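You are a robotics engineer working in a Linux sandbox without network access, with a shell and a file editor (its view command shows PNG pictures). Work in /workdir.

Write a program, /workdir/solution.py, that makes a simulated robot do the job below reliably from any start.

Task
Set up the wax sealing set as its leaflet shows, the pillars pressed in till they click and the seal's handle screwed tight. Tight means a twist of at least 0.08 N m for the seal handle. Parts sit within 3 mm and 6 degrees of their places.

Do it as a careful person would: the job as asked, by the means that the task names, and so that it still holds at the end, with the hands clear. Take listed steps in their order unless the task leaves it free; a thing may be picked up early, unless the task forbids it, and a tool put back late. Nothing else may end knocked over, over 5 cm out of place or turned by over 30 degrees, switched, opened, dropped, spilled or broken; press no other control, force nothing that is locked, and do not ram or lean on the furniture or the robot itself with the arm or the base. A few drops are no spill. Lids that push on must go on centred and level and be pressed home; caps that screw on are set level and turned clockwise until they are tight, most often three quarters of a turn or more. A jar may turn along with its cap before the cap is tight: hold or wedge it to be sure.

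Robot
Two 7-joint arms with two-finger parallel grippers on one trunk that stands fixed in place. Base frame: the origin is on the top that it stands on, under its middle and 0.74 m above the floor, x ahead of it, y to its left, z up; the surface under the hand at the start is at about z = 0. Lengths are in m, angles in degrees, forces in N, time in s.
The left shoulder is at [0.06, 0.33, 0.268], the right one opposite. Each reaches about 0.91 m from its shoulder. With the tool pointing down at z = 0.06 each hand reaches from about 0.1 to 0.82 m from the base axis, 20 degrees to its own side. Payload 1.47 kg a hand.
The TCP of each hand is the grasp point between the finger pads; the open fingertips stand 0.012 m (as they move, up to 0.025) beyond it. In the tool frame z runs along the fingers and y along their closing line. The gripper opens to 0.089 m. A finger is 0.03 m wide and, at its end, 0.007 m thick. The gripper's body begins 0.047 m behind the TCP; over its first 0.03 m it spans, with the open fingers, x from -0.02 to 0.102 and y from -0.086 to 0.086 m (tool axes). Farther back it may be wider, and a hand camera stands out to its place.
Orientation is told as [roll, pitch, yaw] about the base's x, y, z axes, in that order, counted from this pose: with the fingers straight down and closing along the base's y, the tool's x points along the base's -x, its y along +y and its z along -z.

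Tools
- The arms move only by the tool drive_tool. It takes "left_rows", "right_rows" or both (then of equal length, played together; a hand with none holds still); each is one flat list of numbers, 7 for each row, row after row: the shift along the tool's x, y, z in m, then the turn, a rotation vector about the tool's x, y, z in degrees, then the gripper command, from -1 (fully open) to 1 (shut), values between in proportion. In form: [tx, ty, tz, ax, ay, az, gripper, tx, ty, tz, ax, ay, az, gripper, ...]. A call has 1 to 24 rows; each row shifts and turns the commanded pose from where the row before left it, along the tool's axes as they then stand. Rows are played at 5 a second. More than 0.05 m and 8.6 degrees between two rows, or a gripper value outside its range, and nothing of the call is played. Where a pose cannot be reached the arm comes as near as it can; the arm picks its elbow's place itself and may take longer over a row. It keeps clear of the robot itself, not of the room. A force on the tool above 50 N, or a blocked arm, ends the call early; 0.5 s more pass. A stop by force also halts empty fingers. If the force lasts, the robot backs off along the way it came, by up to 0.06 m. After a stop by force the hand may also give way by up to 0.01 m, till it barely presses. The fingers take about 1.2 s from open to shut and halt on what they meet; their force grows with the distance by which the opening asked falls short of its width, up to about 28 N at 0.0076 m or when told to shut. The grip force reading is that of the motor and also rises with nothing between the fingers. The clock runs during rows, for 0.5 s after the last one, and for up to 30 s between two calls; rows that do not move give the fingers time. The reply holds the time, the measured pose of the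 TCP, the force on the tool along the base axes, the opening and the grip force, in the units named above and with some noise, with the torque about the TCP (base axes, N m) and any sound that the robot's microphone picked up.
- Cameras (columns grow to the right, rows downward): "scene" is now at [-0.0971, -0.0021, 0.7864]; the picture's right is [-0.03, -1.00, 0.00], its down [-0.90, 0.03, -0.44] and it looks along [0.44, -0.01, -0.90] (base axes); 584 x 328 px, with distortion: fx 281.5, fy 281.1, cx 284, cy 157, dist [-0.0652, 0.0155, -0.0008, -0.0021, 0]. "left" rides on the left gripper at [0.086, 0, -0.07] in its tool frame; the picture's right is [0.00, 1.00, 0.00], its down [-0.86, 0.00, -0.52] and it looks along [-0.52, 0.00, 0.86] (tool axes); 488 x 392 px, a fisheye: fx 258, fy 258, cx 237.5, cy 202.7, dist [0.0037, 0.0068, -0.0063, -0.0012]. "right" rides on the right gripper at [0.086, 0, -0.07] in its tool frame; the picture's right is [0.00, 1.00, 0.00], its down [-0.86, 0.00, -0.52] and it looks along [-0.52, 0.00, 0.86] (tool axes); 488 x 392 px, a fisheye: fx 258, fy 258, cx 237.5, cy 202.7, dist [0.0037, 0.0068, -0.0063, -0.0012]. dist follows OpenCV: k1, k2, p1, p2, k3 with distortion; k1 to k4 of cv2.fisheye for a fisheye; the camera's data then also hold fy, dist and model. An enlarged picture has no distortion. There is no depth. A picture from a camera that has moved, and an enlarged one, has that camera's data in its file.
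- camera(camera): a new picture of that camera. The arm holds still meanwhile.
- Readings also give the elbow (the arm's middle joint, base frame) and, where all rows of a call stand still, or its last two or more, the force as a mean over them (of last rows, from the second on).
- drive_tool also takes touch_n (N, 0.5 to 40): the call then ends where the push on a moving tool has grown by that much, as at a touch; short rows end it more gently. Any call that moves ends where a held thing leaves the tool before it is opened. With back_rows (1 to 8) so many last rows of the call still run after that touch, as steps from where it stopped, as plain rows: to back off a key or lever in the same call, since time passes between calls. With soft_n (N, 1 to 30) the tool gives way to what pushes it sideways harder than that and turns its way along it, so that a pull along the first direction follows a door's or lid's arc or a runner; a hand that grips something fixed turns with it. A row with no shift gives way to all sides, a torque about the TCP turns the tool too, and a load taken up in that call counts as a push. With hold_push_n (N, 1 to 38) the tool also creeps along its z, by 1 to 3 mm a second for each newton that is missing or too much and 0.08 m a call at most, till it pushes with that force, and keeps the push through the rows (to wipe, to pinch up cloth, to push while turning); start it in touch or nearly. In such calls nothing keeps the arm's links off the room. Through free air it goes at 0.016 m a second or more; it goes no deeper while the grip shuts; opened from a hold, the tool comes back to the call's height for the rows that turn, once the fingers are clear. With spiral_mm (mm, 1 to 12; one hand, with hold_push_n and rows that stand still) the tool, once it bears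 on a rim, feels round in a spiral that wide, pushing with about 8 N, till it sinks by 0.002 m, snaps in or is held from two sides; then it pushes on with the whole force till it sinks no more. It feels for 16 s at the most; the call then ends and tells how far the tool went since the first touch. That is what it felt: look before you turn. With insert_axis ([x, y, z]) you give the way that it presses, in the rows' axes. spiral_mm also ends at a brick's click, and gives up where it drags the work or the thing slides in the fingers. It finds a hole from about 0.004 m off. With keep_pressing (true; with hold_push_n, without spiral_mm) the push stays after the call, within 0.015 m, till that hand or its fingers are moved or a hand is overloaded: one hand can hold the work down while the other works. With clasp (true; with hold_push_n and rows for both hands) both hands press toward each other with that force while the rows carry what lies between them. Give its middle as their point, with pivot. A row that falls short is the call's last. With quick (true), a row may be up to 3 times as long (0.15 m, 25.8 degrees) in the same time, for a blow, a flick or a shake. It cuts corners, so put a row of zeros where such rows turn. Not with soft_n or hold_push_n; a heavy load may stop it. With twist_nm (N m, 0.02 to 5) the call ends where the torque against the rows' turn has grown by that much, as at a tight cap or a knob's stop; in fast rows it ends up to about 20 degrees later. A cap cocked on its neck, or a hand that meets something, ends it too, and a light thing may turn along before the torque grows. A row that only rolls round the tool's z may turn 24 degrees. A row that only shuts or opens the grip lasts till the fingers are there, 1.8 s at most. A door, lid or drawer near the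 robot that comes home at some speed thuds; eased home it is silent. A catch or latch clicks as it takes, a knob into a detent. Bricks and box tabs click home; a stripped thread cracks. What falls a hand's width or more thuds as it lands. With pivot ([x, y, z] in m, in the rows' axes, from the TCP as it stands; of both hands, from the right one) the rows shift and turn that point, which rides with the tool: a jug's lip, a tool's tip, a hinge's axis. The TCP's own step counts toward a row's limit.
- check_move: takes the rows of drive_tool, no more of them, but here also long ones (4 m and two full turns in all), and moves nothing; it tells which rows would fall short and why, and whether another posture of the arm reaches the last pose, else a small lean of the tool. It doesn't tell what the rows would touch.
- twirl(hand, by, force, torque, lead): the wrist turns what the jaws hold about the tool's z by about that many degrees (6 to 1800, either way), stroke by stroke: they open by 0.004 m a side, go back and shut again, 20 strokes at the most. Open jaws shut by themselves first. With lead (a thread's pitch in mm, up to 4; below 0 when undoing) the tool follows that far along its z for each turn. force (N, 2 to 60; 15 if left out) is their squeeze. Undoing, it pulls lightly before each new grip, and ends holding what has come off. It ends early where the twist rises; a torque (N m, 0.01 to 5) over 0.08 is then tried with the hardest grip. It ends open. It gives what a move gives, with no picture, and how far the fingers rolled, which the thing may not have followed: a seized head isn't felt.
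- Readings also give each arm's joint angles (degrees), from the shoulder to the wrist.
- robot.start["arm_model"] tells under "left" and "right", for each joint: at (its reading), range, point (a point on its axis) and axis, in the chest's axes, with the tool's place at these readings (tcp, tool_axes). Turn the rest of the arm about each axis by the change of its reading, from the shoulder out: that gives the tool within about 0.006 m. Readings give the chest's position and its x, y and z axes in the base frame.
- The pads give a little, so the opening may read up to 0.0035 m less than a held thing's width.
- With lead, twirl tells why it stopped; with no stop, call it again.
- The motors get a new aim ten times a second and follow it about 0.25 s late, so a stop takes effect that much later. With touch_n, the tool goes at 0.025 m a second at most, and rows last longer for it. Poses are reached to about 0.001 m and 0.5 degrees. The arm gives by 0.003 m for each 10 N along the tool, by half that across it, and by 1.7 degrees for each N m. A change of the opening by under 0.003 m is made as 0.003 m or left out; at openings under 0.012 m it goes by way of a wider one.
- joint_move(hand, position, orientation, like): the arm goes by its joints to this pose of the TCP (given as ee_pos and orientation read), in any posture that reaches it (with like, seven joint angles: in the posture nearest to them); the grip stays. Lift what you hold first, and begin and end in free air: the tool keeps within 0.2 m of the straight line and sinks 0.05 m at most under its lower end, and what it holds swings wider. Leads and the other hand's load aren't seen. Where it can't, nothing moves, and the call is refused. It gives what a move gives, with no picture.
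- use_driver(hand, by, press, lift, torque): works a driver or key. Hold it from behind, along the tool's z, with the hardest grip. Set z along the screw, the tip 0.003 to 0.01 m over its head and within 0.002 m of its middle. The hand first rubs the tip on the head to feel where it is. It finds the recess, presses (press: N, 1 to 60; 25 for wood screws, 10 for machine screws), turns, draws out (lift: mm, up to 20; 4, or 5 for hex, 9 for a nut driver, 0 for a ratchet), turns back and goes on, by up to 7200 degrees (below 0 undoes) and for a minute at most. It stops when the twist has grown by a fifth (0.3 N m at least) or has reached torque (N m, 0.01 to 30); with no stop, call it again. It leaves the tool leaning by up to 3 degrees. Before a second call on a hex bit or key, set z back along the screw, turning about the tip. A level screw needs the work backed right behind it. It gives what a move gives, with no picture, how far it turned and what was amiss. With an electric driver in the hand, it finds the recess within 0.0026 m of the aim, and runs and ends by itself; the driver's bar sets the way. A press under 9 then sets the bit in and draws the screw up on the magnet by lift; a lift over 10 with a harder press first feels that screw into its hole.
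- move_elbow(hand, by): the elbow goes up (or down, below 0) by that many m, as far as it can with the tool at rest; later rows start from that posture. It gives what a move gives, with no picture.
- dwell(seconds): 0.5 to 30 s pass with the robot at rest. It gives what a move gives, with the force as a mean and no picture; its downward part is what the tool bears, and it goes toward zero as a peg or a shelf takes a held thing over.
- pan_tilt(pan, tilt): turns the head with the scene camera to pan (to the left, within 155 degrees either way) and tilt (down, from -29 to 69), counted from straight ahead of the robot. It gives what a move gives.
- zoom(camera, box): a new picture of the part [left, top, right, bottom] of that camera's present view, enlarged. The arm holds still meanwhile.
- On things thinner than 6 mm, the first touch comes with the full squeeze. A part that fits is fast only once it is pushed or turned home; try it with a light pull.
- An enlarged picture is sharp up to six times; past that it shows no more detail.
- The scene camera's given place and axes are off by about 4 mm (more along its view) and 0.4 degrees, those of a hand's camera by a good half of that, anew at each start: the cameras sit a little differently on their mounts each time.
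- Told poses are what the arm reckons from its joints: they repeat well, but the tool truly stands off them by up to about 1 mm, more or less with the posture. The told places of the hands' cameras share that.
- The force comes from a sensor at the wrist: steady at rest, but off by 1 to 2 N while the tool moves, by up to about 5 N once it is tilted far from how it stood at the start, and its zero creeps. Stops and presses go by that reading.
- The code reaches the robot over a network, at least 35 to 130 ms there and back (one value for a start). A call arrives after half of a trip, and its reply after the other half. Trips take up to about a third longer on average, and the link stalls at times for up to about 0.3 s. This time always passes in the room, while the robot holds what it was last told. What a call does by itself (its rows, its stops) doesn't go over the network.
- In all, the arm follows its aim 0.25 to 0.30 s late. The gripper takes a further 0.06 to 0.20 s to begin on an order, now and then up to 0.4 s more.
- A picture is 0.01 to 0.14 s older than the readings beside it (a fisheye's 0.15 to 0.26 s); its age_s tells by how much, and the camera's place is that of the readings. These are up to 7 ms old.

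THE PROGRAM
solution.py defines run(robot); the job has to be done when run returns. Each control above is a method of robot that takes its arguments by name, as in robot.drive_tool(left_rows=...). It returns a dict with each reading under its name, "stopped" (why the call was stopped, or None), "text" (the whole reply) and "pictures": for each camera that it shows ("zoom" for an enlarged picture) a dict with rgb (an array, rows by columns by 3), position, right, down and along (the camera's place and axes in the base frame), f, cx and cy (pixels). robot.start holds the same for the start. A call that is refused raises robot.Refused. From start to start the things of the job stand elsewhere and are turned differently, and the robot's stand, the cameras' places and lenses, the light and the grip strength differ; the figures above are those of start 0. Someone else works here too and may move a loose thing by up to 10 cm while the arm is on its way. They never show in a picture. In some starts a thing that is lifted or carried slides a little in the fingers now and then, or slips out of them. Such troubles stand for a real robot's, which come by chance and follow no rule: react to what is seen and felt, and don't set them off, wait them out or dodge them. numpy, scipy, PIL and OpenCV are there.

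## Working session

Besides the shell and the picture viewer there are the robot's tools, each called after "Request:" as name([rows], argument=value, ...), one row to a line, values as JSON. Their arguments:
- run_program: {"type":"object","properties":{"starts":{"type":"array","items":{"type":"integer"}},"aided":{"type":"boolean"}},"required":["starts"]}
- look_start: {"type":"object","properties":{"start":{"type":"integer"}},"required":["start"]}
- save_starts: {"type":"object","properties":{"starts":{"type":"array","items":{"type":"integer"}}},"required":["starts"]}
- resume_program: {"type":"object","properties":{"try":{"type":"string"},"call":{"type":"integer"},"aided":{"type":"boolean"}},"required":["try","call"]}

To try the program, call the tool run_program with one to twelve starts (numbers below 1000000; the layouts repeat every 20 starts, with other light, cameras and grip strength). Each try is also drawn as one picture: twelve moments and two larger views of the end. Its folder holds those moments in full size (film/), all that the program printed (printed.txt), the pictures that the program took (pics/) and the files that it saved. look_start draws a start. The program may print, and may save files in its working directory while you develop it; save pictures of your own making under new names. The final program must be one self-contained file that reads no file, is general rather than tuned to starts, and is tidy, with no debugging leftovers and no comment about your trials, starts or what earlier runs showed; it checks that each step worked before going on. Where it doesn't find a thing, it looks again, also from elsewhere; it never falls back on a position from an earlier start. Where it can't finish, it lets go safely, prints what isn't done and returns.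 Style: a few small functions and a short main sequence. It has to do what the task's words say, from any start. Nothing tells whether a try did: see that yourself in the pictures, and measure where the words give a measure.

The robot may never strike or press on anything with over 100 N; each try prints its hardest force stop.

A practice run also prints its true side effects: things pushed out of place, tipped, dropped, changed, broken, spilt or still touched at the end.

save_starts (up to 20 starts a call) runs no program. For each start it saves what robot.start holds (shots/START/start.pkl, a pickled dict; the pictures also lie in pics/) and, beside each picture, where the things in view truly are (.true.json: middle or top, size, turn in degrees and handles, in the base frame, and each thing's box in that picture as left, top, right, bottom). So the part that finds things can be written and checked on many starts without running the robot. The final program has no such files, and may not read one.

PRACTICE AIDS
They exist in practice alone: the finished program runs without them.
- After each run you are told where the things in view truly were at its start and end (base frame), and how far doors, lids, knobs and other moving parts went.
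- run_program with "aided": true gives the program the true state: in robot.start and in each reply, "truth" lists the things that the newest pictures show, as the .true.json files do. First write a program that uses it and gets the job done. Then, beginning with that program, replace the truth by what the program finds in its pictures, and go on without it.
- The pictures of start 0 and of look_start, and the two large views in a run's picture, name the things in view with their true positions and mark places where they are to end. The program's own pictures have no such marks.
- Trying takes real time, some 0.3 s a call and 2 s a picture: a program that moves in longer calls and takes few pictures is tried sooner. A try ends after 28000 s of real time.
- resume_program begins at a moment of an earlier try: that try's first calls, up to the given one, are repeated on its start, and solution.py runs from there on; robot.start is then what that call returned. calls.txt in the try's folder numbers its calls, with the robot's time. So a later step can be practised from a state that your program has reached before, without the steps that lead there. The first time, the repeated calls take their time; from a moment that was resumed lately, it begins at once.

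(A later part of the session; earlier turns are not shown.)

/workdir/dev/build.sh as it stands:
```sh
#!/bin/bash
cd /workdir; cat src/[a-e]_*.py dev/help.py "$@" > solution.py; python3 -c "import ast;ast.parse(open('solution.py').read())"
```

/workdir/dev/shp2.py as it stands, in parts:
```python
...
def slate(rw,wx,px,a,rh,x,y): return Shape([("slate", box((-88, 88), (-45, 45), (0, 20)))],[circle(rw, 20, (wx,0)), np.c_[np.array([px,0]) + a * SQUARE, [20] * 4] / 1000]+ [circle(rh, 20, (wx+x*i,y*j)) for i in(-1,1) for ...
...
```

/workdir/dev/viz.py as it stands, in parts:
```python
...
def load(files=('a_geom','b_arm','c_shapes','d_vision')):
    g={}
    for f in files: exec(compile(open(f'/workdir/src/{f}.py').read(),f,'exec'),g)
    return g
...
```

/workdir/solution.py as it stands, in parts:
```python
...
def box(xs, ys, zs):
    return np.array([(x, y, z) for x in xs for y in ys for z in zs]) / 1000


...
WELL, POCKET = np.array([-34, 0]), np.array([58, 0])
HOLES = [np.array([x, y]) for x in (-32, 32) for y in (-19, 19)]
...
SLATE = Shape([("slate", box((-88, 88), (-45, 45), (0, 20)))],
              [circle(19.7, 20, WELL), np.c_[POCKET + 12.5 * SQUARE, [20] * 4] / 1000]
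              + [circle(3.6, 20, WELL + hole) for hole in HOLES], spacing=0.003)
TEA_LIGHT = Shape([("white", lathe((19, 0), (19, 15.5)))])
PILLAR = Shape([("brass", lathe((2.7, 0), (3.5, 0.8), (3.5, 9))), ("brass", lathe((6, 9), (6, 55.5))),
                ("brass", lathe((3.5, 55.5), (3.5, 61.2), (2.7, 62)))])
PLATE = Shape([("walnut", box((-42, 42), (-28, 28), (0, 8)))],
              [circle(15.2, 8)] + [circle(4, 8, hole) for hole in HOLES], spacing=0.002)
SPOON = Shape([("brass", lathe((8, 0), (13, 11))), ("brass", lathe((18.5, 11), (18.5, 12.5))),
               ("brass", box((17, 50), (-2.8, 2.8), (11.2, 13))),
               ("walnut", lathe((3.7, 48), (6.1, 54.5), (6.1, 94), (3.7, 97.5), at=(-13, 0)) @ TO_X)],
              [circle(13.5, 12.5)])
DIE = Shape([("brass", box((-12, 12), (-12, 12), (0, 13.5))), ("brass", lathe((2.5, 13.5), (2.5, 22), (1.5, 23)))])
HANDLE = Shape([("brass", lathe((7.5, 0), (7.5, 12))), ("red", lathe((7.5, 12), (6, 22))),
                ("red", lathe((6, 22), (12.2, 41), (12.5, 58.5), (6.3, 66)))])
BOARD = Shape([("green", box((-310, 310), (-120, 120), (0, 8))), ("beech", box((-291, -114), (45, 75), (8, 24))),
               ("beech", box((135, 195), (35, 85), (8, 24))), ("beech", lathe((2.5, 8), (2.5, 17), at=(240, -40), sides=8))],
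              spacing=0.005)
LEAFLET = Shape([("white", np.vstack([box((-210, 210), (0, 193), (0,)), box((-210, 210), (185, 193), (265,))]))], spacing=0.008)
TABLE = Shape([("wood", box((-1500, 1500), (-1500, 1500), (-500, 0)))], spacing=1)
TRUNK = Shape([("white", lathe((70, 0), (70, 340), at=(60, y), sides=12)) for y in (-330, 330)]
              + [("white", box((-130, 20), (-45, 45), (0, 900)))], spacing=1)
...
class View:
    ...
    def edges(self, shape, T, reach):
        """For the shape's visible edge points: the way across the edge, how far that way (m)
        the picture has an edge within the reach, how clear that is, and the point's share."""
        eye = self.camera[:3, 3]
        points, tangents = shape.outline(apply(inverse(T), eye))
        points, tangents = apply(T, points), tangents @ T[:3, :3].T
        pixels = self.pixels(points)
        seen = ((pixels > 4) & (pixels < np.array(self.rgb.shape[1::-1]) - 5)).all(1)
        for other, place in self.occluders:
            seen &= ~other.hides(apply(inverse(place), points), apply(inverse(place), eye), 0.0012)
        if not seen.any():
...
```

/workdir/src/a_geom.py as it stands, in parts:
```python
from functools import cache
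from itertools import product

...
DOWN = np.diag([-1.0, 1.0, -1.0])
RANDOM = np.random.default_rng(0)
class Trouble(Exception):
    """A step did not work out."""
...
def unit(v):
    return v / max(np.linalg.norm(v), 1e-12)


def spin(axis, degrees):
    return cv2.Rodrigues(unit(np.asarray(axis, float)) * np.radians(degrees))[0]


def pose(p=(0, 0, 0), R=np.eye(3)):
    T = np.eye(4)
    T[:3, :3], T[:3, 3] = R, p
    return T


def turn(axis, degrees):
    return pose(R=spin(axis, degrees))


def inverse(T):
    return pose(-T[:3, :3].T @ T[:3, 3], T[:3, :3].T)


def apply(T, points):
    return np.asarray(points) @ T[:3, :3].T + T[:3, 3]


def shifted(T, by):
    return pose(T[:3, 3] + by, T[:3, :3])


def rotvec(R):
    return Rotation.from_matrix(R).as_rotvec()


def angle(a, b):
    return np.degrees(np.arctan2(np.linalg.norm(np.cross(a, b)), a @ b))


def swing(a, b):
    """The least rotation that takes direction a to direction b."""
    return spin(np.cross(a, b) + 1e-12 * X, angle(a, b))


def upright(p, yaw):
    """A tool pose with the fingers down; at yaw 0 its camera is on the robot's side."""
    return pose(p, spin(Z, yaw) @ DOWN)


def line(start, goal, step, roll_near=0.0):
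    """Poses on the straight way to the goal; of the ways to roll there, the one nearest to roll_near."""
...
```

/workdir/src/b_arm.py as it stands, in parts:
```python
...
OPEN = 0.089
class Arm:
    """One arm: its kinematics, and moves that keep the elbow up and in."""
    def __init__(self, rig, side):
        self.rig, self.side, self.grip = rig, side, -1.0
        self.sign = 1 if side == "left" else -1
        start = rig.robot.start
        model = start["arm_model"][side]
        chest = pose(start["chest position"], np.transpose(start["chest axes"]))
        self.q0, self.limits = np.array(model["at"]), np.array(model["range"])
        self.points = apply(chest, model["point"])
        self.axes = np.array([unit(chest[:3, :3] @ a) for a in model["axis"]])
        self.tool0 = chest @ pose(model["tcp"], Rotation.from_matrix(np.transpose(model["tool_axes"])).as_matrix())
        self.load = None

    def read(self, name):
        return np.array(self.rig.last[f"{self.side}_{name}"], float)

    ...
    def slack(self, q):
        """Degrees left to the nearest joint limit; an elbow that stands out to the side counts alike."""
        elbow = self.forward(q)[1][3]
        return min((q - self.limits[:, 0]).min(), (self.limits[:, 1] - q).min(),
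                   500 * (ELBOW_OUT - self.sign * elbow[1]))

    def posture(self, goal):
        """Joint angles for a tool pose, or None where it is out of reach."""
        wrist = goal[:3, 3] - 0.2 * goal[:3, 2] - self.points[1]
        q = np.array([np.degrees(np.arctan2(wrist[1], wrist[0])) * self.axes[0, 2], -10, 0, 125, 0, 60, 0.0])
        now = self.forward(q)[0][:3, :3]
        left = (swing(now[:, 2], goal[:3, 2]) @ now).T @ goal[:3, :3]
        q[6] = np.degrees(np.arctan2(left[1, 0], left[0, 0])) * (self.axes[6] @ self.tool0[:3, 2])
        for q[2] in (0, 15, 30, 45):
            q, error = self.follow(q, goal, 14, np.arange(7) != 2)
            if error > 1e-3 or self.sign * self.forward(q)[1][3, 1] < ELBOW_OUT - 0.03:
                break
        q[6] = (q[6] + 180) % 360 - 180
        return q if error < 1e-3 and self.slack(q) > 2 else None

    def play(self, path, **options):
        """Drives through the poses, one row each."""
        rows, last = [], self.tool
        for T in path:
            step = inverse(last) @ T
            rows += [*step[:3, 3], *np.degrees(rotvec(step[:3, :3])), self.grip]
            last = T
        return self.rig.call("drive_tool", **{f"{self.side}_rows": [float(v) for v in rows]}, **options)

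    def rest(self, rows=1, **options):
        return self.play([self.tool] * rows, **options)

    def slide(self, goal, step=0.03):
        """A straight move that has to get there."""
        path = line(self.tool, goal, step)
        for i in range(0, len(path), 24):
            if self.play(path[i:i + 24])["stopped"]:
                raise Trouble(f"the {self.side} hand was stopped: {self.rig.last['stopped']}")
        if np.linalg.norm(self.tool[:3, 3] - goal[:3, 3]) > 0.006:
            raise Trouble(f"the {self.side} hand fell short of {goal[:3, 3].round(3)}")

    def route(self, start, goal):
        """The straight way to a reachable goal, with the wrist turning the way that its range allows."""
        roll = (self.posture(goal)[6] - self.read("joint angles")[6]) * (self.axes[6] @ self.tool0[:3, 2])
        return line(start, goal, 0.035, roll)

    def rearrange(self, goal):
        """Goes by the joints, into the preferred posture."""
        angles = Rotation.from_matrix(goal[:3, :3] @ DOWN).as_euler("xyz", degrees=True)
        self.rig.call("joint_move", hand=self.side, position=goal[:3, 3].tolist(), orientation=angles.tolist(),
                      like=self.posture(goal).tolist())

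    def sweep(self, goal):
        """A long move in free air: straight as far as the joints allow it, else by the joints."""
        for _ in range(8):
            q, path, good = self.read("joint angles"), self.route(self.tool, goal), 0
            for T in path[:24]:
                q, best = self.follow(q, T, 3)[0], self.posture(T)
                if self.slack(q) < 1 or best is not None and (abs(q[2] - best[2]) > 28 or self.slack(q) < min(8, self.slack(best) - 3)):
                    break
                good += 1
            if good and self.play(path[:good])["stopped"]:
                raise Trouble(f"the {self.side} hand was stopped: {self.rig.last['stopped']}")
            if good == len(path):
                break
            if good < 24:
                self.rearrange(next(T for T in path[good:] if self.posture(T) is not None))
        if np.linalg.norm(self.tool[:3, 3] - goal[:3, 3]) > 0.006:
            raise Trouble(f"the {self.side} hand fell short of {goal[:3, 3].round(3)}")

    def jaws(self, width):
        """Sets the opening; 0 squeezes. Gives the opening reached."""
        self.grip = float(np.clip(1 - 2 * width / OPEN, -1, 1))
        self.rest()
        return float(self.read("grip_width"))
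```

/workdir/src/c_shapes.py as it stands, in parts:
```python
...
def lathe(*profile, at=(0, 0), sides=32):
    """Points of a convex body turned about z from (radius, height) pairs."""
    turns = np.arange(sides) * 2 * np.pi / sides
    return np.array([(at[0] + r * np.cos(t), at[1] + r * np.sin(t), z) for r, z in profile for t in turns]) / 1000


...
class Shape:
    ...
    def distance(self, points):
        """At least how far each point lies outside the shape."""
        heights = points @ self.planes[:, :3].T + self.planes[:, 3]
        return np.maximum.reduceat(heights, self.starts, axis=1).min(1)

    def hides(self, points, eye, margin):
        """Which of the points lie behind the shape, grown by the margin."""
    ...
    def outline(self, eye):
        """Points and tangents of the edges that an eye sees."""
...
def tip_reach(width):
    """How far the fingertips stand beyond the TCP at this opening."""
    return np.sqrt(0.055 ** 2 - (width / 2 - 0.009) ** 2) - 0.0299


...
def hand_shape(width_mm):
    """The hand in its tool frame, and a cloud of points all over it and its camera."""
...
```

```bash
cd /workdir && cat > src/d_vision.py <<'E'


# ---------------------------------------------------------------- seeing

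FREE = (0.02, 0.02, 0.02, 60, 60, 60)
LEVEL = (0.02, 0.02, 0.0003, 0.05, 0.05, 30)
FIXED = (1e-6,) * 6
MOUNT = (0.003, 0.003, 0.003, 0.4, 0.4, 0.4)


def hidden(points, eye, screens):
    """Which of the points an eye can't see for the screens, a list of shapes with their poses."""
    covered, sight = np.zeros(len(points), bool), points.mean(0) - eye
    for shape, T in screens:
        way = apply(T, shape.middle) - eye
        miss = np.linalg.norm(way - sight * np.clip(way @ sight / (sight @ sight), 0, 1))
        if miss < shape.radius + np.linalg.norm(np.ptp(points, axis=0)):
            covered |= shape.hides(apply(inverse(T), points), apply(inverse(T), eye), 0.0012)
    return covered


def camera_pose(picture):
    axes = np.column_stack([picture[name] for name in ("right", "down", "along")])
    return pose(picture["position"], Rotation.from_matrix(axes).as_matrix())


class View:
    """An enlarged picture, with the pose of its camera and the things that may stand in the way."""

    def __init__(self, picture, mount, tint, screens):
        self.told, self.screens = camera_pose(picture), screens
        self.camera = self.told @ mount
        self.f, self.centre = picture["f"], np.array([picture["cx"], picture["cy"]])
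        self.rgb = cv2.GaussianBlur((picture["rgb"] / tint).astype(np.float32), (0, 0), 0.8)
        self.size = np.array(self.rgb.shape[1::-1])
        light = np.log(self.rgb + 4)
        red, green, blue = light.transpose(2, 0, 1)
        traits = np.dstack([red - green, red + blue - 2 * green, light.mean(2) - np.median(light.mean(2))])
        self.colours = np.array([np.clip(0.5 + np.minimum(traits - low, high - traits) / (0.05, 0.06, 0.15), 0, 1).min(2)
                                 for low, high in COLOURS.values()], np.float32)
        self.colours[:, [0, -1]] = self.colours[:, :, [0, -1]] = 0
        for shape, T in screens:
            self.discount(shape, T)

    def discount(self, shape, T):
        """Blanks the colours that a known thing accounts for; a pale one may bear print of any colour."""
        for colour, points in shape.pieces:
            points = apply(T, points)
            points = points[(points - self.camera[:3, 3]) @ self.camera[:3, 2] > 0.02]
            for name, found in zip(COLOURS, self.colours):
                if len(points) and colour in (name, "pale"):
                    cv2.fillConvexPoly(found, cv2.convexHull(self.pixels(points).astype(np.int32)), 0)

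    def pixels(self, points):
        local = (points - self.camera[:3, 3]) @ self.camera[:3, :3]
        return self.f * local[..., :2] / local[..., 2:] + self.centre

    def sample(self, pixels):
        return cv2.remap(self.rgb, pixels.astype(np.float32), None, cv2.INTER_LINEAR, borderValue=(np.nan,) * 3)

    def likeness(self, shape, turns, middles):
        """For many poses of the shape at once, how well its colours show within its outline and end there."""
        def lookup(probes):
            pixels = self.pixels(middles[:, None] + (probes[:, :3] - shape.middle) @ turns.transpose(0, 2, 1))
            x, y = np.clip(pixels + 0.5, 0, self.size - 1).astype(int).transpose(2, 0, 1)
            return self.colours[probes[:, 3].astype(int), y, x]
        sight = np.einsum("nij,ni->nj", turns, middles - self.camera[:3, 3])
        edge_on = (1 - (sight @ shape.around[:, 4:].T) ** 2 / (sight ** 2).sum(1, keepdims=True)) ** 3
        return np.maximum(0, lookup(shape.inside).mean(1) - (lookup(shape.around) * edge_on).sum(1) / edge_on.sum(1))

    def guesses(self, shape, rests, count=4000):
        """Random poses like one of the rests, each of which puts one of the shape's colours on a pixel that has it."""
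        probes, rests, rays = RANDOM.choice(shape.inside, count), RANDOM.choice(rests, count), np.ones((count, 3))
        turns = Rotation.from_rotvec(RANDOM.uniform(0, 2 * np.pi, (count, 1)) * Z).as_matrix() @ rests[:, :3, :3]
        heights = (rests[:, 2, :3] * probes[:, :3]).sum(1) + rests[:, 2, 3]
        for kind in np.unique(probes[:, 3]):
            pixels = np.vstack([np.argwhere(self.colours[int(kind)] > 0.5)[:, ::-1], self.centre])
            rays[probes[:, 3] == kind, :2] = (RANDOM.choice(pixels, (probes[:, 3] == kind).sum()) - self.centre) / self.f
        eye, rays = self.camera[:3, 3], rays @ self.camera[:3, :3].T
        hits = eye + rays * ((heights - eye[2]) / rays[:, 2])[:, None]
        return turns, hits - np.einsum("nij,nj->ni", turns, probes[:, :3] - shape.middle)

    def edges(self, shape, T, reach):
        """For the shape's visible edge points: the way across the edge, how far that way (m)
        the picture has an edge within the reach, how clear that is, and the point's share of the outline."""
        eye = self.camera[:3, 3]
        points, tangents = shape.outline(apply(inverse(T), eye))
        points, tangents = apply(T, points), tangents @ T[:3, :3].T
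        pixels, across = self.pixels(points), np.cross(points - eye, tangents)
        length = np.linalg.norm(across, axis=1)
        seen = ((pixels > 4) & (pixels < self.size - 5)).all(1) & (length > 0) & ~hidden(points, eye, self.screens)
        if not seen.any():
            return np.zeros((0, 3)), np.zeros((0, 3)), *np.zeros((3, 0))
        points, pixels, across = points[seen], pixels[seen], across[seen] / length[seen, None]
        normal = across @ self.camera[:3, :2]
        gain = self.f / np.abs((points - eye) @ self.camera[:3, 2]) / np.linalg.norm(normal, axis=1)
        normal /= np.linalg.norm(normal, axis=1, keepdims=True)
        stride = max(1.0, reach * gain.mean() / 14)
        n = int(reach * gain.mean() / stride) + 3
        steps = np.arange(-n, n + 1) * stride
        scan, side = pixels[:, None] + steps[:, None] * normal[:, None], 1.5 * stride * normal[:, None, ::-1] * [1, -1]
        profile = sum(self.sample(scan + k * side) for k in (-1, 0, 1)) / 3
        slope = np.nan_to_num(np.linalg.norm(profile[:, 2:] - profile[:, :-2], axis=2))
        before, here, after = slope[:, :-2], slope[:, 1:-1], slope[:, 2:]
        contrast = here / (np.nan_to_num(profile[:, 2:-2].mean(2)) + 40)
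        peak = (here >= before) & (here > after)
        clear = peak * contrast ** 2 / (contrast ** 2 + 0.1 ** 2)
        between = peak * (after - before) / (2 * np.abs(2 * here - before - after) + 1e-6)
        offset = (steps[2:-2] + stride * between) / gain[:, None]
        best = np.arange(len(points)), np.argmax(clear * np.exp(-(offset / reach) ** 2), axis=1)
        return points, across, offset[best], clear[best], length[seen] / max(length[seen].sum(), 0.4 * length.sum())


def fit(shape, views, T, doubt=FREE, reach=0.004, axes=np.eye(3), mount_doubt=()):
    """Moves a shape until its edges lie on those of the views. doubt (m, degrees, about the axes) ties it to where
    it began; with mount_doubt the views' camera mount is fitted too. Gives the pose and the part of its edges seen."""
    sigma = (np.reshape(doubt + mount_doubt, (-1, 6)) * ([1] * 3 + [np.pi / 180] * 3)).ravel()
    moved = np.zeros(len(sigma))
    fine = max(0.0005, *(np.linalg.norm(T[:3, 3] - view.camera[:3, 3]) / view.f for view in views))
    for span in np.maximum(fine, np.geomspace(reach, 0.8 * fine, 8)):
        middle, rows, gaps, weights = apply(T, shape.middle), [], [], []
        for view in views:
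            points, across, offset, clear, share = view.edges(shape, T, span)
            eye, R = view.camera[:3, 3], view.camera[:3, :3]
            rows.append(np.hstack([across @ axes, np.cross(points - middle, across) @ axes,
                                   -across @ R, -np.cross(points - eye, across) @ R])[:, :len(sigma)])
            gaps.append(offset)
            weights.append(40 * clear * share)
        J, gaps, weights, step = np.vstack(rows), np.concatenate(gaps), np.concatenate(weights), moved * 0
        for scale in span * np.array([1, 0.6, 0.4, 0.3]):
            JW = J.T * weights / (1 + ((gaps - J @ step) / scale) ** 2) ** 2 / scale ** 2
            step = np.linalg.solve(JW @ J + np.diag(sigma ** -2), JW @ gaps - moved / sigma ** 2)
        moved += step
        R = cv2.Rodrigues(axes @ step[3:6])[0]
        T = pose(middle + axes @ step[:3] - R @ middle, R) @ T
        for view in views if mount_doubt else ():
            view.camera = view.camera @ pose(step[6:9], cv2.Rodrigues(step[9:])[0])
    found = [view.edges(shape, T, 2 * fine)[2:] for view in views]
    return T, np.mean([share @ (clear * np.exp(-(offset / fine) ** 2)) for offset, clear, share in found])


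def best_fit(shape, views, starts, wobble, tries, **options):
    """The best of the fits begun at the starts, and at poses strewn around them by wobble (m, degrees)."""
    results = [fit(shape, views, T, **options) for T in starts]
    for i in range(tries):
        T, noise = starts[i % len(starts)], wobble * RANDOM.normal(size=6)
        middle, R = apply(T, shape.middle), cv2.Rodrigues(np.radians(noise[3:]))[0]
        results.append(fit(shape, views, pose(middle + noise[:3] - R @ middle, R) @ T, **options))
    return max(results, key=lambda result: result[1])


def search(shape, views, rests, allowed, wobble):
    """The allowed pose at which the shape's colours fit the views best, and how well they do in the best view."""
    turns, middles = (np.concatenate(item) for item in zip(*[view.guesses(shape, rests) for view in views]))
    for scale in (1.5, 1, 1, 0.7, 0.5, 0.3, 0):
        merit = np.array([view.likeness(shape, turns, middles) for view in views]) * allowed(turns, middles)
        best = np.argsort(-(merit ** 3).sum(0))[:int(1 + 80 * scale)]
        parents = np.tile(best, 16)
        noise = scale * wobble * RANDOM.normal(size=(len(parents), 6)) * (np.arange(len(parents)) >= len(best))[:, None]
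        turns = Rotation.from_rotvec(noise[:, 3:], degrees=True).as_matrix() @ turns[parents]
        middles = middles[parents] + noise[:, :3]
    return pose(middles[0] - turns[0] @ shape.middle, turns[0]), merit[:, best[0]].max()
E
python3 - <<'E'
s=open('/workdir/src/b_arm.py').read()
a=s.index('    def rest(self'); b=s.index('    def route(')
s=s[:a]+'''    def rest(self, rows=1, **options):
        return self.play([self.tool] * rows, **options)

    def drive(self, path):
        """Drives through the poses unhindered, and comes to rest."""
        for i in range(0, len(path), 22):
            if self.play(path[i:i + 22] + 2 * path[i:i + 22][-1:])["stopped"]:
                raise Trouble(f"the {self.side} hand was stopped: {self.rig.last['stopped']}")

    def slide(self, goal, step=0.03, within=0.001):
        """A straight move that has to get there."""
        for _ in range(2):
            if np.linalg.norm(self.tool[:3, 3] - goal[:3, 3]) > within or angle(self.tool[:3, 0], goal[:3, 0]) > 1:
                self.drive(line(self.tool, goal, step))
        if np.linalg.norm(self.tool[:3, 3] - goal[:3, 3]) > 0.003 or angle(self.tool[:3, 2], goal[:3, 2]) > 3:
            raise Trouble(f"the {self.side} hand fell short of {goal[:3, 3].round(3)}")

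    def creep(self, goal, force, step=0.001):
        """A slow, straight move that ends at a touch; tells whether it did."""
        path = line(self.tool, goal, step)
        for i in range(0, len(path), 24):
            if self.play(path[i:i + 24], touch_n=force)["stopped"]:
                return True
        return False

'''+s[b:]
s=s.replace('''            if good and self.play(path[:good])["stopped"]:
                raise Trouble(f"the {self.side} hand was stopped: {self.rig.last['stopped']}")
''','''            self.drive(path[:good])
''').replace("for T in path[:24]:","for T in path:").replace('''            if good < 24:
                self.rearrange''','''            self.rearrange''')
s=s.replace('''        if np.linalg.norm(self.tool[:3, 3] - goal[:3, 3]) > 0.006:
            raise Trouble(f"the {self.side} hand fell short of {goal[:3, 3].round(3)}")

    def jaws''','''        self.slide(goal, within=0.003)

    def jaws''')
s=s.replace('''        self.grip = float(np.clip(1 - 2 * width / OPEN, -1, 1))
        self.rest()
''','''        if self.grip != 1 - 2 * width / OPEN:
            self.grip = 1 - 2 * width / OPEN
            self.rest()
''')
open('/workdir/src/b_arm.py','w').write(s)
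E
cat > src/e_rig.py <<'E'


# ---------------------------------------------------------------- the robot in its room

LENS = pose((0.086, 0, -0.07), np.column_stack([Y, unit(np.array([-0.854, 0, -0.52])), unit(np.array([-0.52, 0, 0.854]))]))


def around(point, radius):
    return point + np.vstack([lathe((1000 * radius, 0), sides=8), np.outer([-0.5, 0.5], radius * Z)])


class Rig:
    """The robot, and what it knows of the things around it."""

    def __init__(self, robot):
        self.robot, self.last, self.heard = robot, robot.start, []
        self.arms = [Arm(self, "left"), Arm(self, "right")]
        self.head = camera_pose(robot.start["pictures"]["scene"])
        self.mounts = {name: np.eye(4) for name in ("scene", "left", "right")}
        self.tints = {name: np.ones(3) for name in self.mounts}
        self.things = {"table": (TABLE, pose()), "trunk": (TRUNK, pose())}

    def call(self, name, **options):
        try:
            reply = getattr(self.robot, name)(**options)
        except self.robot.Refused as refusal:
            raise Trouble(f"{name} was refused: {refusal}") from refusal
        if "left_ee_pos" in reply:
            self.last = reply
        self.heard += re.findall(r"\w+", " ".join(re.findall(r"^heard: (.*)", reply["text"], re.M)))
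        return reply

    def place_of(self, name):
        return self.things[name][1]

    def other(self, arm):
        return self.arms[arm is self.arms[0]]

    def clearance(self, points, skip=()):
        """How far the points keep from all known things, up to 0.06 m."""
        least = 0.06
        for name, (shape, T) in self.things.items():
            if name not in skip:
                local = apply(inverse(T), points)
                near = local[((local > shape.corners.min(0) - least) & (local < shape.corners.max(0) + least)).all(1)]
                least = min(least, shape.distance(near).min()) if len(near) else least
        return least

    def reaches(self, arm, T):
        """Whether the arm gets to this pose with ease, its wrist well off both shoulders."""
        wrist = T[:3, 3] - 0.22 * T[:3, 2]
        if wrist[0] < 0.17 or any(np.hypot(*(wrist - each.points[0])[:2]) < 0.21 for each in self.arms):
            return False
        q = arm.posture(T)
        return q is not None and arm.slack(q) > 5 and abs(q[6]) < 155

    def travel(self, arm, goal):
        """Up, across and down to the goal, no higher than the things on the way ask for."""
        cloud, start = arm.shape.cloud, arm.tool
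        if arm.load:
            cloud = np.vstack([cloud, apply(arm.load[1], arm.load[0].shape.points[::5])])
        for height in np.arange(min(start[2, 3], goal[2, 3]), 0.5, 0.015):
            up, over = (shifted(T, max(0, height - T[2, 3]) * Z) for T in (start, goal))
            if arm.posture(over) is not None and all(self.clearance(apply(T, cloud)) > 0.012 for T in arm.route(up, over)):
                break
        else:
            raise Trouble(f"no free way for the {arm.side} hand to {goal[:3, 3].round(3)}")
        arm.slide(up, within=0.003)
        arm.sweep(over)
        arm.slide(goal)

    def park(self, arm):
        home = upright((0.42, 0.38 * arm.sign, 0.40), 180)
        if np.linalg.norm(arm.tool[:3, 3] - home[:3, 3]) > 0.02:
            self.travel(arm, home)
            arm.jaws(OPEN)

    def screens(self, subject):
        """What may hide a thing from a camera."""
        things = {name: thing for name, thing in self.things.items() if name not in ("table", "board")}
        things.update({arm.load[0].name: (arm.load[0].shape, arm.tool @ arm.load[1]) for arm in self.arms if arm.load})
        return [thing for name, thing in things.items() if name != subject]

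    def picture(self, camera, points, subject=None):
        """An enlarged picture that holds the points."""
        lens = self.robot.start["pictures"][camera]
        local = apply(inverse(self.head if camera == "scene" else self.arms[camera == "right"].tool @ LENS), points)
        off = np.linalg.norm(local[:, :2], axis=1, keepdims=True) + 1e-9
        spread = off / local[:, 2:] if camera == "scene" else np.arctan2(off, local[:, 2:])
        size = np.array(lens["rgb"].shape[1::-1])
        pixels = np.clip(lens["f"] * local[:, :2] / off * spread + [lens["cx"], lens["cy"]], 0, size)
        middle, half = (pixels.max(0) + pixels.min(0)) / 2, np.maximum(np.ptp(pixels, axis=0) / 2, 36)
        corners = np.clip(np.r_[middle - half, middle + half], 0, np.tile(size, 2))
        picture = self.call("zoom", camera=camera, box=[int(v) for v in corners])["pictures"]["zoom"]
        hands = [(arm.shape, arm.tool) for arm in self.arms]
        return View(picture, self.mounts[camera], self.tints[camera], self.screens(subject) + hands)

    def viewpoint(self, arms, target, radius, subject, earlier):
        """A handy place from which a hand's camera sees the target, from a side unlike the earlier ones."""
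        options, steps, hand, screens = [], (0, -0.06, 0.06, -0.12, 0.12), hand_shape(89), self.screens(subject)
        for (rank, arm), yaw in product(enumerate(arms), range(0, 360, 30)):
            R = upright(target, yaw)[:3, :3]
            effort = 0.6 * rank + 0.1 * np.linalg.norm(rotvec(arm.tool[:3, :3].T @ R))
            options += [(effort + 4 * np.hypot(x, y) + 6 * z, pose(target + (x, y, 0.09 + 0.6 * radius + z), R), arm)
                        for x, y, z in product(steps + (0.18,), steps, (0, 0.05, 0.1))]
        options.sort(key=lambda option: option[0])
        for unseen, (_, T, arm) in product((0, 0.3, 1), options):
            eye, along = (T @ LENS)[:3, 3], (T @ LENS)[:3, 2]
            if (angle(target - eye, along) < 28 and angle(target - eye, -Z) < 42
                    and all(angle(target - eye, target - view.camera[:3, 3]) > 30 for view in earlier)
                    and not hidden(around(target, 0.7 * radius), eye, [(hand, T)]).any()
                    and hidden(around(target + 0.005 * Z, 0.1 * radius), eye, screens).mean() <= unseen
                    and self.clearance(apply(T, hand.cloud)) > 0.02 and self.reaches(arm, T)):
                return arm, T
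        raise Trouble(f"no place to look at {target.round(3)} from")

    def look(self, arms, target, radius, subject, count):
        """Views of a spot from several sides, by the first of the arms that can."""
        views = []
        for _ in range(count):
            arm, T = self.viewpoint(arms, target, radius, subject, views)
            self.park(self.other(arm))
            self.travel(arm, T)
            arm.jaws(OPEN)
            views.append(self.picture(arm.side, around(target, radius), subject))
            arms = sorted(arms, key=lambda each: each is not arm)
        return views

    def by_ease(self, point):
        """The arms, first the one to which the point is handier; one that is out already goes before."""
        return sorted(self.arms, key=lambda arm: arm.strain(point) + 0.05 * (arm.tool[2, 3] > 0.38))

    def survey(self):
        """Views of the whole top: two from the head, and one from each parked hand of what its shoulder hides."""
        for arm in self.arms:
            self.park(arm)
        return ([self.picture("scene", box((70, 480), ys, (10,))) for ys in ((-480, 20), (-60, 460))]
                + [self.picture(arm.side, box((100, 480), (140 * arm.sign, 580 * arm.sign), (10,))) for arm in self.arms])
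E
python3 - <<'E'
s=open('/workdir/src/b_arm.py').read()
s=s.replace('''    def posture(self''','''    def strain(self, point):
        """How far a point lies from the ring in which the arm works best."""
        return abs(np.hypot(*(point - self.points[0])[:2]) - 0.42)

    def posture(self''')
open('/workdir/src/b_arm.py','w').write(s)
s=open('/workdir/src/a_geom.py').read()
s=s.replace('from functools','import re\nfrom dataclasses import dataclass\nfrom functools')
open('/workdir/src/a_geom.py','w').write(s)
E
cat > src/f_parts.py <<'E'


# ---------------------------------------------------------------- the parts

@dataclass
class Part:
    """A part of the set; lengths in m, angles in degrees."""
    name: str
    shape: Shape
    rests: list                   # how it may lie about, first the way it goes in
    step: int                     # the least turn about its z that leaves it the same; 15 for round ones
    seat: np.ndarray = None       # its place on the slate
    entry: float = 0.0            # how far above the seat it begins to go in
    pinch: tuple = None           # the point to grip
    width: float = 0.0
    lean: int = 15                # how far the tool may lean when it is put in
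    feels: bool = True            # whether its hole may be felt for


def seat(at, z, yaw=0):
    return pose(np.r_[at, z] / 1000, spin(Z, yaw))


def lying(z, tilt):
    return pose(z * Z / 1000, spin(Y, tilt))


FOOT = Part("slate foot", SLATE, [lying(8, 0)], 360)
CANDLE = Part("tea light", TEA_LIGHT, [lying(8, 0)], 15, seat(WELL, 15), 0.005, (0, 0, 0.012), 0.038)
PILLARS = [Part(f"pillar {i + 1}", PILLAR, [lying(15, 0), lying(14, 90)], 15, seat(WELL + hole, 14), 0.006,
                (0, 0, 0.044), 0.012, lean=45) for i, hole in enumerate(HOLES)]
STOVE = Part("stove plate", PLATE, [lying(16, 0), lying(8, 0)], 180, seat(WELL, 70), 0.006, (0, 0, 0.004), 0.056, lean=10)
LADLE = Part("spoon", SPOON, [lying(8, 4), lying(13, 0)], 360, seat(WELL, 67, 180), 0.011, (0.074, 0, 0.013), 0.012,
             lean=45, feels=False)
SEAL = Part("die", DIE, [lying(8, 0), lying(20, 90)], 90, seat(POCKET, 15), 0.005, (0, 0, 0.0095), 0.024)
KNOB = Part("handle", HANDLE, [lying(8, 0), lying(15.5, 83)], 15, seat(POCKET, 28.5), 0.0095, (0, 0, 0.05), 0.0245, lean=2)
PARTS = [CANDLE, *PILLARS, STOVE, LADLE, SEAL, KNOB]


def tidied(part, T):
    """The same pose, turned about the part's own axis so that its y is as level as its symmetry allows."""
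    if angle(T[:3, 2], Z) < 0.5:
        return T
    turns = range(0, 360, 1 if part.step == 15 else part.step)
    return min((T @ turn(Z, a) for a in turns), key=lambda same: same[2, 0])


def seated(rig, part, T):
    error = inverse(rig.place_of(FOOT.name) @ part.seat) @ T
    twist = (np.degrees(np.arctan2(error[1, 0], error[0, 0])) + part.step / 2) % part.step - part.step / 2
    return (np.hypot(*error[:2, 3]) < 0.0025 and -0.003 < error[2, 3] < (0.011 if part is KNOB else 0.002)
            and angle(error[:3, 2], Z) < 4 and (part.step == 15 or abs(twist) < 4))


# ---------------------------------------------------------------- finding things

def facing(turns, middles):
    return (turns[:, 0, 1] > 0.96) & (middles[:, 0] < 0.8)


def find_furniture(rig, view):
    """The board and the leaflet behind it, roughly, from the head."""
    wobble = np.array([0.012, 0.012, 0, 0, 0, 2])
    for name, shape in (("board", BOARD), ("leaflet", LEAFLET)):
        starts = [search(shape, [view], [pose()], facing, wobble) for _ in range(4)]
        if max(merit for _, merit in starts) < 0.3:
            raise Trouble(f"the {name} is not in sight")
        rig.things[name] = shape, best_fit(shape, [view], [T for T, _ in starts], 2 * wobble, 40, doubt=LEVEL, reach=0.02)[0]
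    rig.things["holders"] = HOLDERS, rig.place_of("board")


def balance(rig, camera, view):
    """Takes a camera's colour cast out, by the board's green."""
    spots = apply(rig.place_of("board"), box(range(-300, 301, 10), range(-110, 111, 10), (8,)))
    light = np.log(view.sample(view.pixels(spots)[None])[0] + 4)
    light = light[np.isfinite(light).all(1)]
    if len(light) > 50:
        rig.tints[camera] = rig.tints[camera] * np.exp(np.median(light - light[:, 1:2], 0) - (-0.04, 0, -0.12))


def spot(rig, part, views, least=0.6):
    """Notes where the views show the part, roughly; tells whether they do."""
    def allowed(turns, middles):
        x, y, z = apply(inverse(rig.place_of("board")), middles).T
        return (abs(x) < 0.5) & (abs(y) < 0.3) & (middles[:, 0] > 0.03) & (z > 0) & (z < 0.11)
    reach = 0.001 + 0.04 * part.shape.radius
    T, merit = search(part.shape, views, part.rests, allowed, np.array([reach, reach, 0.002, 1, 1, 10]))
    if merit >= least:
        rig.things[part.name] = part.shape, T
        for view in views:
            view.discount(part.shape, T)
    return merit >= least


def views_from_elsewhere(rig):
    """Close views of the board and the top around it, a stretch at a time."""
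    for x in (0, -0.17, 0.17, -0.33, 0.33):
        target = apply(rig.place_of("board"), (x, 0, 0.01))
        yield rig.look(rig.by_ease(target), target, 0.2, None, 2)


def sought(rig, part):
    """Each time round, notes another place where the part may be."""
    if part.name in rig.things:
        yield
    for views in chain(map(Rig.survey, [rig] * 2), views_from_elsewhere(rig)):
        if spot(rig, part, views, 0.45):
            yield


def close_fit(part, views, T):
    """The part's exact pose near T, and the part of its edges that the views bear out."""
    def near(turns, middles):
        return np.linalg.norm(middles - apply(T, part.shape.middle), axis=1) < 0.03
    rests = [pose(T[2, 3] * Z, T[:3, :3])] + part.rests
    found = [search(part.shape, views, rests, near, np.array([0.002, 0.002, 0.003, 8, 8, 10])) for _ in range(2)]
    starts = [T] + [start for start, _ in found]
    if part is FOOT:
        starts += [start @ turn(Z, 180) for start in starts]
    wobble = np.array([0.001] * 3 + [0.2 / part.shape.radius] * 3)
    T, score = best_fit(part.shape, views, starts, wobble, 24)
    T, score = best_fit(part.shape, views, [T], wobble / 2, 8)
    if angle(T[:3, 2], Z) < 3:
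        middle, R = apply(T, part.shape.middle), swing(T[:3, 2], Z) @ T[:3, :3]
        T, score = fit(part.shape, views, pose(middle - R @ part.shape.middle, R), FREE[:3] + LEVEL[3:], 0.0015)
    return T, score * (max(merit for _, merit in found) > 0.3)


def locate(rig, part):
    """Measures the part's pose from close by, and searches for it where it is gone."""
    for _ in sought(rig, part):
        shape, T = rig.things[part.name]
        middle = apply(T, shape.middle)
        views = rig.look(rig.by_ease(middle), middle, shape.radius + 0.02, part.name, 2)
        T, score = close_fit(part, views, T)
        if score > 0.33:
            rig.things[part.name] = shape, tidied(part, T)
            return rig.place_of(part.name)
        del rig.things[part.name]
    raise Trouble(f"the {part.name} is nowhere to be seen")


def calibrate(rig, arm):
    """Finds how a hand's camera really sits, from three views of the slate."""
    for _ in sought(rig, FOOT):
        views = rig.look([arm], apply(rig.place_of(FOOT.name), 0.02 * Z), 0.115, FOOT.name, 3)
        balance(rig, arm.side, views[0])
        del rig.things[FOOT.name]
        if not spot(rig, FOOT, views):
            continue
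        T, results = rig.place_of(FOOT.name), []
        for yaw in np.arctan2(T[1, 0], T[0, 0]) * 180 / np.pi + np.array([0, 180, 2, 182, -2, 178]):
            for view in views:
                view.camera = view.told
            start = pose((*T[:2, 3], 0.008), spin(Z, yaw))
            results.append((*fit(SLATE, views, start, LEVEL, 0.008, mount_doubt=MOUNT), inverse(views[0].told) @ views[0].camera))
        T, score, mount = max(results, key=lambda result: result[1])
        if score > 0.55:
            rig.things[FOOT.name], rig.mounts[arm.side] = (SLATE, T), mount
            return
        del rig.things[FOOT.name]
    raise Trouble("the slate foot is nowhere to be seen")


def get_bearings(rig):
    """Finds the board, the leaflet and the slate, calibrates the cameras, and notes where the parts lie."""
    for arm in rig.arms:
        rig.park(arm)
    rig.call("pan_tilt", pan=0, tilt=65)
    rig.head = camera_pose(rig.call("camera", camera="scene")["pictures"]["scene"])
    wide = rig.picture("scene", box((100, 680), (-500, 450), (0, 150)))
    find_furniture(rig, wide)
    balance(rig, "scene", wide)
    for arm in rig.arms:
        calibrate(rig, arm)
    views = rig.survey()
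    board = fit(BOARD, views[2:], rig.place_of("board"), LEVEL, 0.014)[0]
    rig.things.update(board=(BOARD, board), holders=(HOLDERS, board))
    fit(BOARD, views[:2], board, FIXED, 0.014, mount_doubt=MOUNT)
    rig.mounts["scene"] = inverse(views[0].told) @ views[0].camera
    wide.camera = wide.told @ rig.mounts["scene"]
    rig.things["leaflet"] = LEAFLET, fit(LEAFLET, [wide] + views[2:], rig.place_of("leaflet"), LEVEL, 0.014)[0]
    for part in (STOVE, CANDLE, LADLE, KNOB, SEAL, *PILLARS):
        spot(rig, part, views)
E
sed -i 's/^from itertools import product/from itertools import chain, product/' src/a_geom.py
cat > src/g_job.py <<'E'


# ---------------------------------------------------------------- planning a move

@dataclass
class Move:
    arm: Arm
    grasp: np.ndarray             # the tool's pose in the part's frame
    opening: float
    goal: np.ndarray              # the part's pose at the end
    final: bool


def grasps(part, T):
    """Tool poses in the part's frame, each with its bite; a leaning pad has its low corner near the pinch."""
    frames = [spin(Z, a) @ DOWN for a in range(0, 360, min(part.step, 180))]
    if part is LADLE:
        frames = [spin(X, a) @ R for a in range(0, 360, 15) for R in frames]
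    for frame, lean in product(frames, np.arange(-180, 180, 7.5)):
        R = frame @ spin(Y, lean)
        if angle(T[:3, :3] @ R[:, 2], -Z) < 61:
            for bite in (0.01, 0.007, 0.005, 0.003):
                yield pose(part.pinch + R @ (0.011 * T[2, :3] @ R[:, 0], 0, bite - tip_reach(part.width)), R), bite


def room(rig, part, tool, opening):
    """Whether the hand, shut on the part or opened, has room at this pose and on its way back from there."""
    shut, opened = (hand_shape(round(1000 * w)).cloud for w in (part.width, opening))
    return all(rig.clearance(apply(tool, cloud), [part.name]) > 0.001 for cloud in (shut, opened, opened - 0.02 * Z))


def transfer(rig, part, T, goals, final, shunned):
    """The handiest way for one hand to take the part from T to one of the goals, which all lie the same way up."""
    options, ends = [], (T, goals[0])
    for (grasp, bite), arm in product(grasps(part, T), rig.arms):
        leans = [angle((end @ grasp)[:3, 2], -Z) for end in ends]
        if leans[1] < (part.lean + 1 if final else 61):
            blind = part is LADLE and grasp[0, 0] > 0
            cost = np.dot(leans, leans) / 400 - 400 * bite + 5 * blind + 8 * sum(arm.strain(end[:3, 3]) for end in ends)
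            options.append((cost + np.linalg.norm(rotvec(arm.tool[:3, :3].T @ (T @ grasp)[:3, :3])) / 4, grasp, arm))
    usable = {}

    def fits(arm, tool, opening):
        key = arm, opening, (tool.round(3) + 0.0).tobytes()
        if key not in usable:
            usable[key] = (not any(arm is who and np.abs(tool - bad).max() < 0.2 for who, bad in shunned)
                           and room(rig, part, tool, opening) and rig.reaches(arm, tool)
                           and rig.reaches(arm, tool @ pose(-0.04 * Z)))
        return usable[key]

    options.sort(key=lambda option: option[0])
    for _, grasp, arm in options:
        opening = next((part.width + gap for gap in (0.018, 0.009) if fits(arm, T @ grasp, part.width + gap)), None)
        for goal in sorted(goals, key=lambda goal: -(goal @ grasp)[0, 0]) if opening else ():
            if fits(arm, goal @ grasp, part.width + 0.009):
                return Move(arm, grasp, opening, goal, final)
    return None


def free_spots(rig, part):
    """Points on the board with room around them for the part and the fingers, the handiest first."""
    spots = apply(rig.place_of("board"), box(range(-270, 271, 15), range(-90, 91, 15), (8,)))
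    reach = (0.06 if part in (LADLE, STOVE) else 0.035) + 0.015

    def cost(point):
        free = rig.clearance(around(point + 0.01 * Z, reach / 2), [part.name, "board", "table"]) + reach / 2
        near = min(np.hypot(*(point - arm.points[0])[:2]) for arm in rig.arms)
        return 30 * max(0, reach + 0.01 - free) + 4 * max(0, 0.3 - near) + abs(point[0] - 0.29) + 0.3 * abs(point[1])

    chosen = []
    for point in sorted(spots, key=cost):
        if len(chosen) < 3 and all(np.linalg.norm(point - earlier) > 0.07 for earlier in chosen):
            chosen.append(point)
    return chosen


def plan(rig, part, T, shunned):
    """A move to the part's seat; where there is none, one to a free spot from which it can be taken better."""
    home = rig.place_of(FOOT.name) @ part.seat
    move = transfer(rig, part, T, [home @ turn(Z, a) for a in range(0, 360, part.step)], True, shunned)
    for rest, point in () if move else product(part.rests[part in PILLARS:], free_spots(rig, part)):
        lowest = (part.shape.corners @ rest[2, :3]).min()
        centred = pose(-(rest[:3, :3] @ part.shape.middle) * (1, 1, 0) - lowest * Z, rest[:3, :3])
        move = move or transfer(rig, part, T, [pose(point, spin(Z, a)) @ centred for a in range(0, 360, 30)], False, shunned)
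    if not move:
        raise Trouble(f"the {part.name} can't be gripped where it lies")
    return move


# ---------------------------------------------------------------- handling

def holds(arm, part):
    return part.width - 0.004 < arm.read("grip_width") < part.width + 0.002


def pick(rig, part, move):
    arm, T = move.arm, rig.place_of(part.name)
    rig.park(rig.other(arm))
    rig.travel(arm, T @ move.grasp @ pose(-0.04 * Z))
    view = rig.picture(arm.side, around(apply(T, part.shape.middle), part.shape.radius + 0.01), part.name)
    T, score = fit(part.shape, [view], T, (0.002, 0.002, 1e-5, 0.01, 0.01, 0.3), 0.003)
    if score < 0.3:
        raise Trouble(f"the {part.name} is no longer where it was")
    arm.jaws(move.opening)
    arm.slide(T @ move.grasp @ pose(-0.03 * Z), within=0.0005)
    if arm.creep(T @ move.grasp, 5, 0.002) and np.linalg.norm((arm.tool - T @ move.grasp)[:3, 3]) > 0.0015:
        raise Trouble(f"the fingers met something at the {part.name}")
    arm.jaws(0)
    if not holds(arm, part):
        raise Trouble(f"the fingers missed the {part.name}")
    hold = inverse(arm.tool) @ T
    hold = pose(R=swing(hold[:3, :3] @ move.grasp[:3, 1], Y)) @ hold
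    arm.load = part, shifted(hold, (inverse(arm.tool) @ T - hold)[:3] @ (*part.pinch, 1))
    arm.load = part, shifted(arm.load[1], -apply(arm.load[1], part.pinch)[1] * Y)
    del rig.things[part.name]
    arm.slide(shifted(arm.tool, (0.006 + part.entry) * Z), step=0.005, within=0.003)


def check_hold(rig, arm):
    """Measures anew how the part sits in the fingers: a little aside, or further down where it slid."""
    part, hold = arm.load
    if not holds(arm, part):
        raise Trouble(f"the {part.name} slipped out of the fingers")
    T, level = arm.tool @ hold, swing(arm.tool[:3, 2], -Z) @ arm.tool[:3, :3]
    views = [rig.picture(arm.side, around(apply(T, part.shape.middle), part.shape.radius + 0.01), part.name)]
    seen, score = fit(part.shape, views, T, (0.002, 0.0003, 1e-5, 0.01, 0.01, 0.01), 0.002, level)
    slid, better = best_fit(part.shape, views, [shifted(T, -d * Z) for d in (0, 0.004, 0.008)], 0, 0,
                            doubt=(0.0001, 0.0003, 0.005, 0.01, 5, 0.01), axes=level)
    note('hold', part.name, mm(inverse(T) @ seen), round(score, 2), 'slid', mm(inverse(T) @ slid), deg(inverse(T) @ slid), round(better, 2))
    if better > score + 0.1 or np.linalg.norm((seen - T)[:3, 3]) > 0.0015:
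        seen, score = slid, better
    if score < 0.25:
        raise Trouble(f"the {part.name} has shifted in the fingers")
    arm.load = part, inverse(arm.tool) @ seen


def check_foot(rig, arm):
    """Measures the slate anew with the camera that also sees the held part; gives the shift since the last time."""
    T = rig.place_of(FOOT.name)
    view = rig.picture(arm.side, apply(T, SLATE.corners), FOOT.name)
    seen, score = fit(SLATE, [view], T, (0.005, 0.005, 1e-5, 0.01, 0.01, 3))
    note('foot', mm(inverse(T) @ seen), round(score, 2))
    if score < 0.4:
        raise Trouble("the slate foot is no longer where it was")
    rig.things[FOOT.name] = SLATE, seen
    return seen @ inverse(T)


def lower(rig, part, move):
    """Brings the held part over its goal and down into it."""
    arm, goal, entry = move.arm, move.goal, part.entry * move.final
    rig.travel(arm, shifted(goal @ inverse(arm.load[1]), (entry + 0.014) * Z))
    check_hold(rig, arm)
    if move.final:
        move.goal = goal = check_foot(rig, arm) @ goal
    tool = goal @ inverse(arm.load[1])
    arm.slide(shifted(tool, (entry + 0.004) * Z), within=0.0003)
    arm.creep(shifted(tool, -0.003 * part.feels * Z), 3)
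    note('touch', mm(inverse(goal) @ arm.tool @ arm.load[1]))
    if move.final and part.feels and (arm.tool - tool)[2, 3] > 0.002:
        r = arm.rest(5, hold_push_n=8, spiral_mm=4, insert_axis=(-arm.tool[2, :3]).tolist())
        note('spiral', mm(inverse(goal) @ arm.tool @ arm.load[1]), r['stopped'][:110])
    if not holds(arm, part):
        raise Trouble(f"the {part.name} slipped out of the fingers")


def let_go(rig, arm):
    part, hold = arm.load
    rig.things[part.name], arm.load = (part.shape, arm.tool @ hold), None
    arm.jaws(part.width + 0.009)
    arm.slide(arm.tool @ pose(-0.035 * Z), step=0.01, within=0.003)
E
cat > dev/help.py <<'E'


import pickle, time
def save(pic,name): pickle.dump(pic,open(name+'.pkl','wb'))
def mm(T): return (T[:3,3]*1000).round(1)
def deg(T): return np.degrees(rotvec(T[:3,:3])).round(1)
LOG=[]
def note(*a): LOG.append(' '.join(str(x) for x in a)); open('log.txt','a').write(LOG[-1]+'\n')
def truth(rig,name): return [t for t in rig.robot.start['truth'] if t['name']==name]
E
sed -i 's/\[a-e\]/[a-h]/' dev/build.sh
cat > dev/m2.py <<'E'

def say(arm,tag):
    L=arm.rig.last; h=arm.side
    note(' ',tag,L['time_s'],'z',L[h+'_ee_pos'],'w',L[h+'_grip_width'],'F',L[h+'_wrist_force'],'M',L[h+'_ft_torque'],(L['stopped'] or '')[:150],arm.rig.heard)
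def run(robot):
    g=Rig(robot); t0=time.process_time()
    get_bearings(g); note('bearings',time.process_time()-t0,{k:mm(v[1]) for k,v in g.things.items()})
    for part in PARTS:
        for attempt in range(4):
            t0=time.process_time(); T=locate(g,part); note('==',part.name,mm(T),round(angle(T[:3,2],Z),1),'seat',mm(inverse(g.place_of(FOOT.name)@part.seat)@T),round(time.process_time()-t0,1))
            if seated(g,part,T): break
            t0=time.process_time(); m=plan(g,part,T,[]); note('plan',m.arm.side,m.final,mm(m.grasp),deg(m.grasp@pose(R=DOWN)),m.opening,mm(m.goal),round(time.process_time()-t0,1))
            pick(g,part,m); lower(g,part,m); arm=m.arm; say(arm,'down')
            if part is KNOB and m.final:
                r=g.call('twirl',hand=arm.side,by=720,force=20,torque=0.12,lead=0.8); note(r['text']); arm.grip=1-2*float(arm.read('grip_width'))/OPEN
            let_go(g,arm)
            if part in PILLARS:
                arm.jaws(0); top=apply(m.goal,0.062*Z)+tip_reach(0)*Z
                arm.slide(pose(top+0.004*Z,arm.tool[:3,:3])); arm.creep(pose(top-0.003*Z,arm.tool[:3,:3]),3); say(arm,'on top '+str(top))
                arm.rest(10,hold_push_n=38); say(arm,'pressed')
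                arm.slide(pose(top+0.03*Z,arm.tool[:3,:3]),within=.003); say(arm,'up')
    for a in g.arms: g.park(a)
E
dev/build.sh dev/m2.py
```

```text
(no output)
```

Request:
run_program(starts=[0], aided=true)

```text
start 0: the program crashed; ended at 391 s after 232 calls; force stops 0; side effects: seal pillar0 is still touched; picture: runs/018_start0/film.png
truly, at the start (base frame, m): slate foot middle [0.27, 0.006, 0.018], turned -92.0 degrees; tea light middle [0.174, -0.065, 0.016], turned 78.0 degrees; stove plate middle [0.257, 0.241, 0.02], turned -92.0 degrees; melting spoon middle [0.394, -0.027, 0.015], turned 100.0 degrees; seal die middle [0.198, -0.214, 0.02], turned -129.0 degrees; brass pillar middle [0.357, 0.274, 0.046], turned -92.0 degrees; brass pillar middle [0.356, 0.229, 0.046], turned -92.0 degrees; brass pillar middle [0.355, 0.184, 0.046], turned -92.0 degrees; brass pillar middle [0.354, 0.139, 0.046], turned -92.0 degrees; seal handle middle [0.212, -0.288, 0.019], turned 165.0 degrees; sealing leaflet middle [0.558, 0.049, 0.133], turned -89.0 degrees; sealing project board middle [0.29, 0.006, 0.012], turned -92.0 degrees; painting cloth middle [0.311, 0.507, 0.02], its own corners [[0.293, 0.504, 0.001], [0.252, 0.426, 0.007], [0.356, 0.477, 0.001], [0.405, 0.613, 0.018]], 29% lying open
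truly, at the end (base frame, m): slate foot middle [0.27, 0.006, 0.018], turned -92.0 degrees; tea light middle [0.271, 0.04, 0.031], turned 162.0 degrees; stove plate middle [0.257, 0.241, 0.02], turned -92.0 degrees; melting spoon middle [0.394, -0.027, 0.015], turned 100.0 degrees; seal die middle [0.198, -0.214, 0.02], turned -129.0 degrees; brass pillar middle [0.291, 0.007, 0.053], turned -78.0 degrees; brass pillar middle [0.252, 0.009, 0.053], turned -92.0 degrees; brass pillar middle [0.291, 0.072, 0.053], turned -34.0 degrees; brass pillar middle [0.253, 0.073, 0.053], turned -86.0 degrees; seal handle middle [0.212, -0.288, 0.019], turned 165.0 degrees; sealing project board middle [0.29, 0.006, 0.012], turned -92.0 degrees; sealing leaflet middle [0.558, 0.049, 0.133], turned -89.0 degrees
Traceback (most recent call last):
  File "solution.py", line 1031, in run
    pick(g,part,m); lower(g,part,m); arm=m.arm; say(arm,'down')
                    ~~~~~^^^^^^^^^^
  File "solution.py", line 1000, in lower
    note('spiral', mm(inverse(goal) @ arm.tool @ arm.load[1]), r['stopped'][:110])
                                                               ~~~~~~~~~~~~^^^^^^
TypeError: 'NoneType' object is not subscriptable
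```

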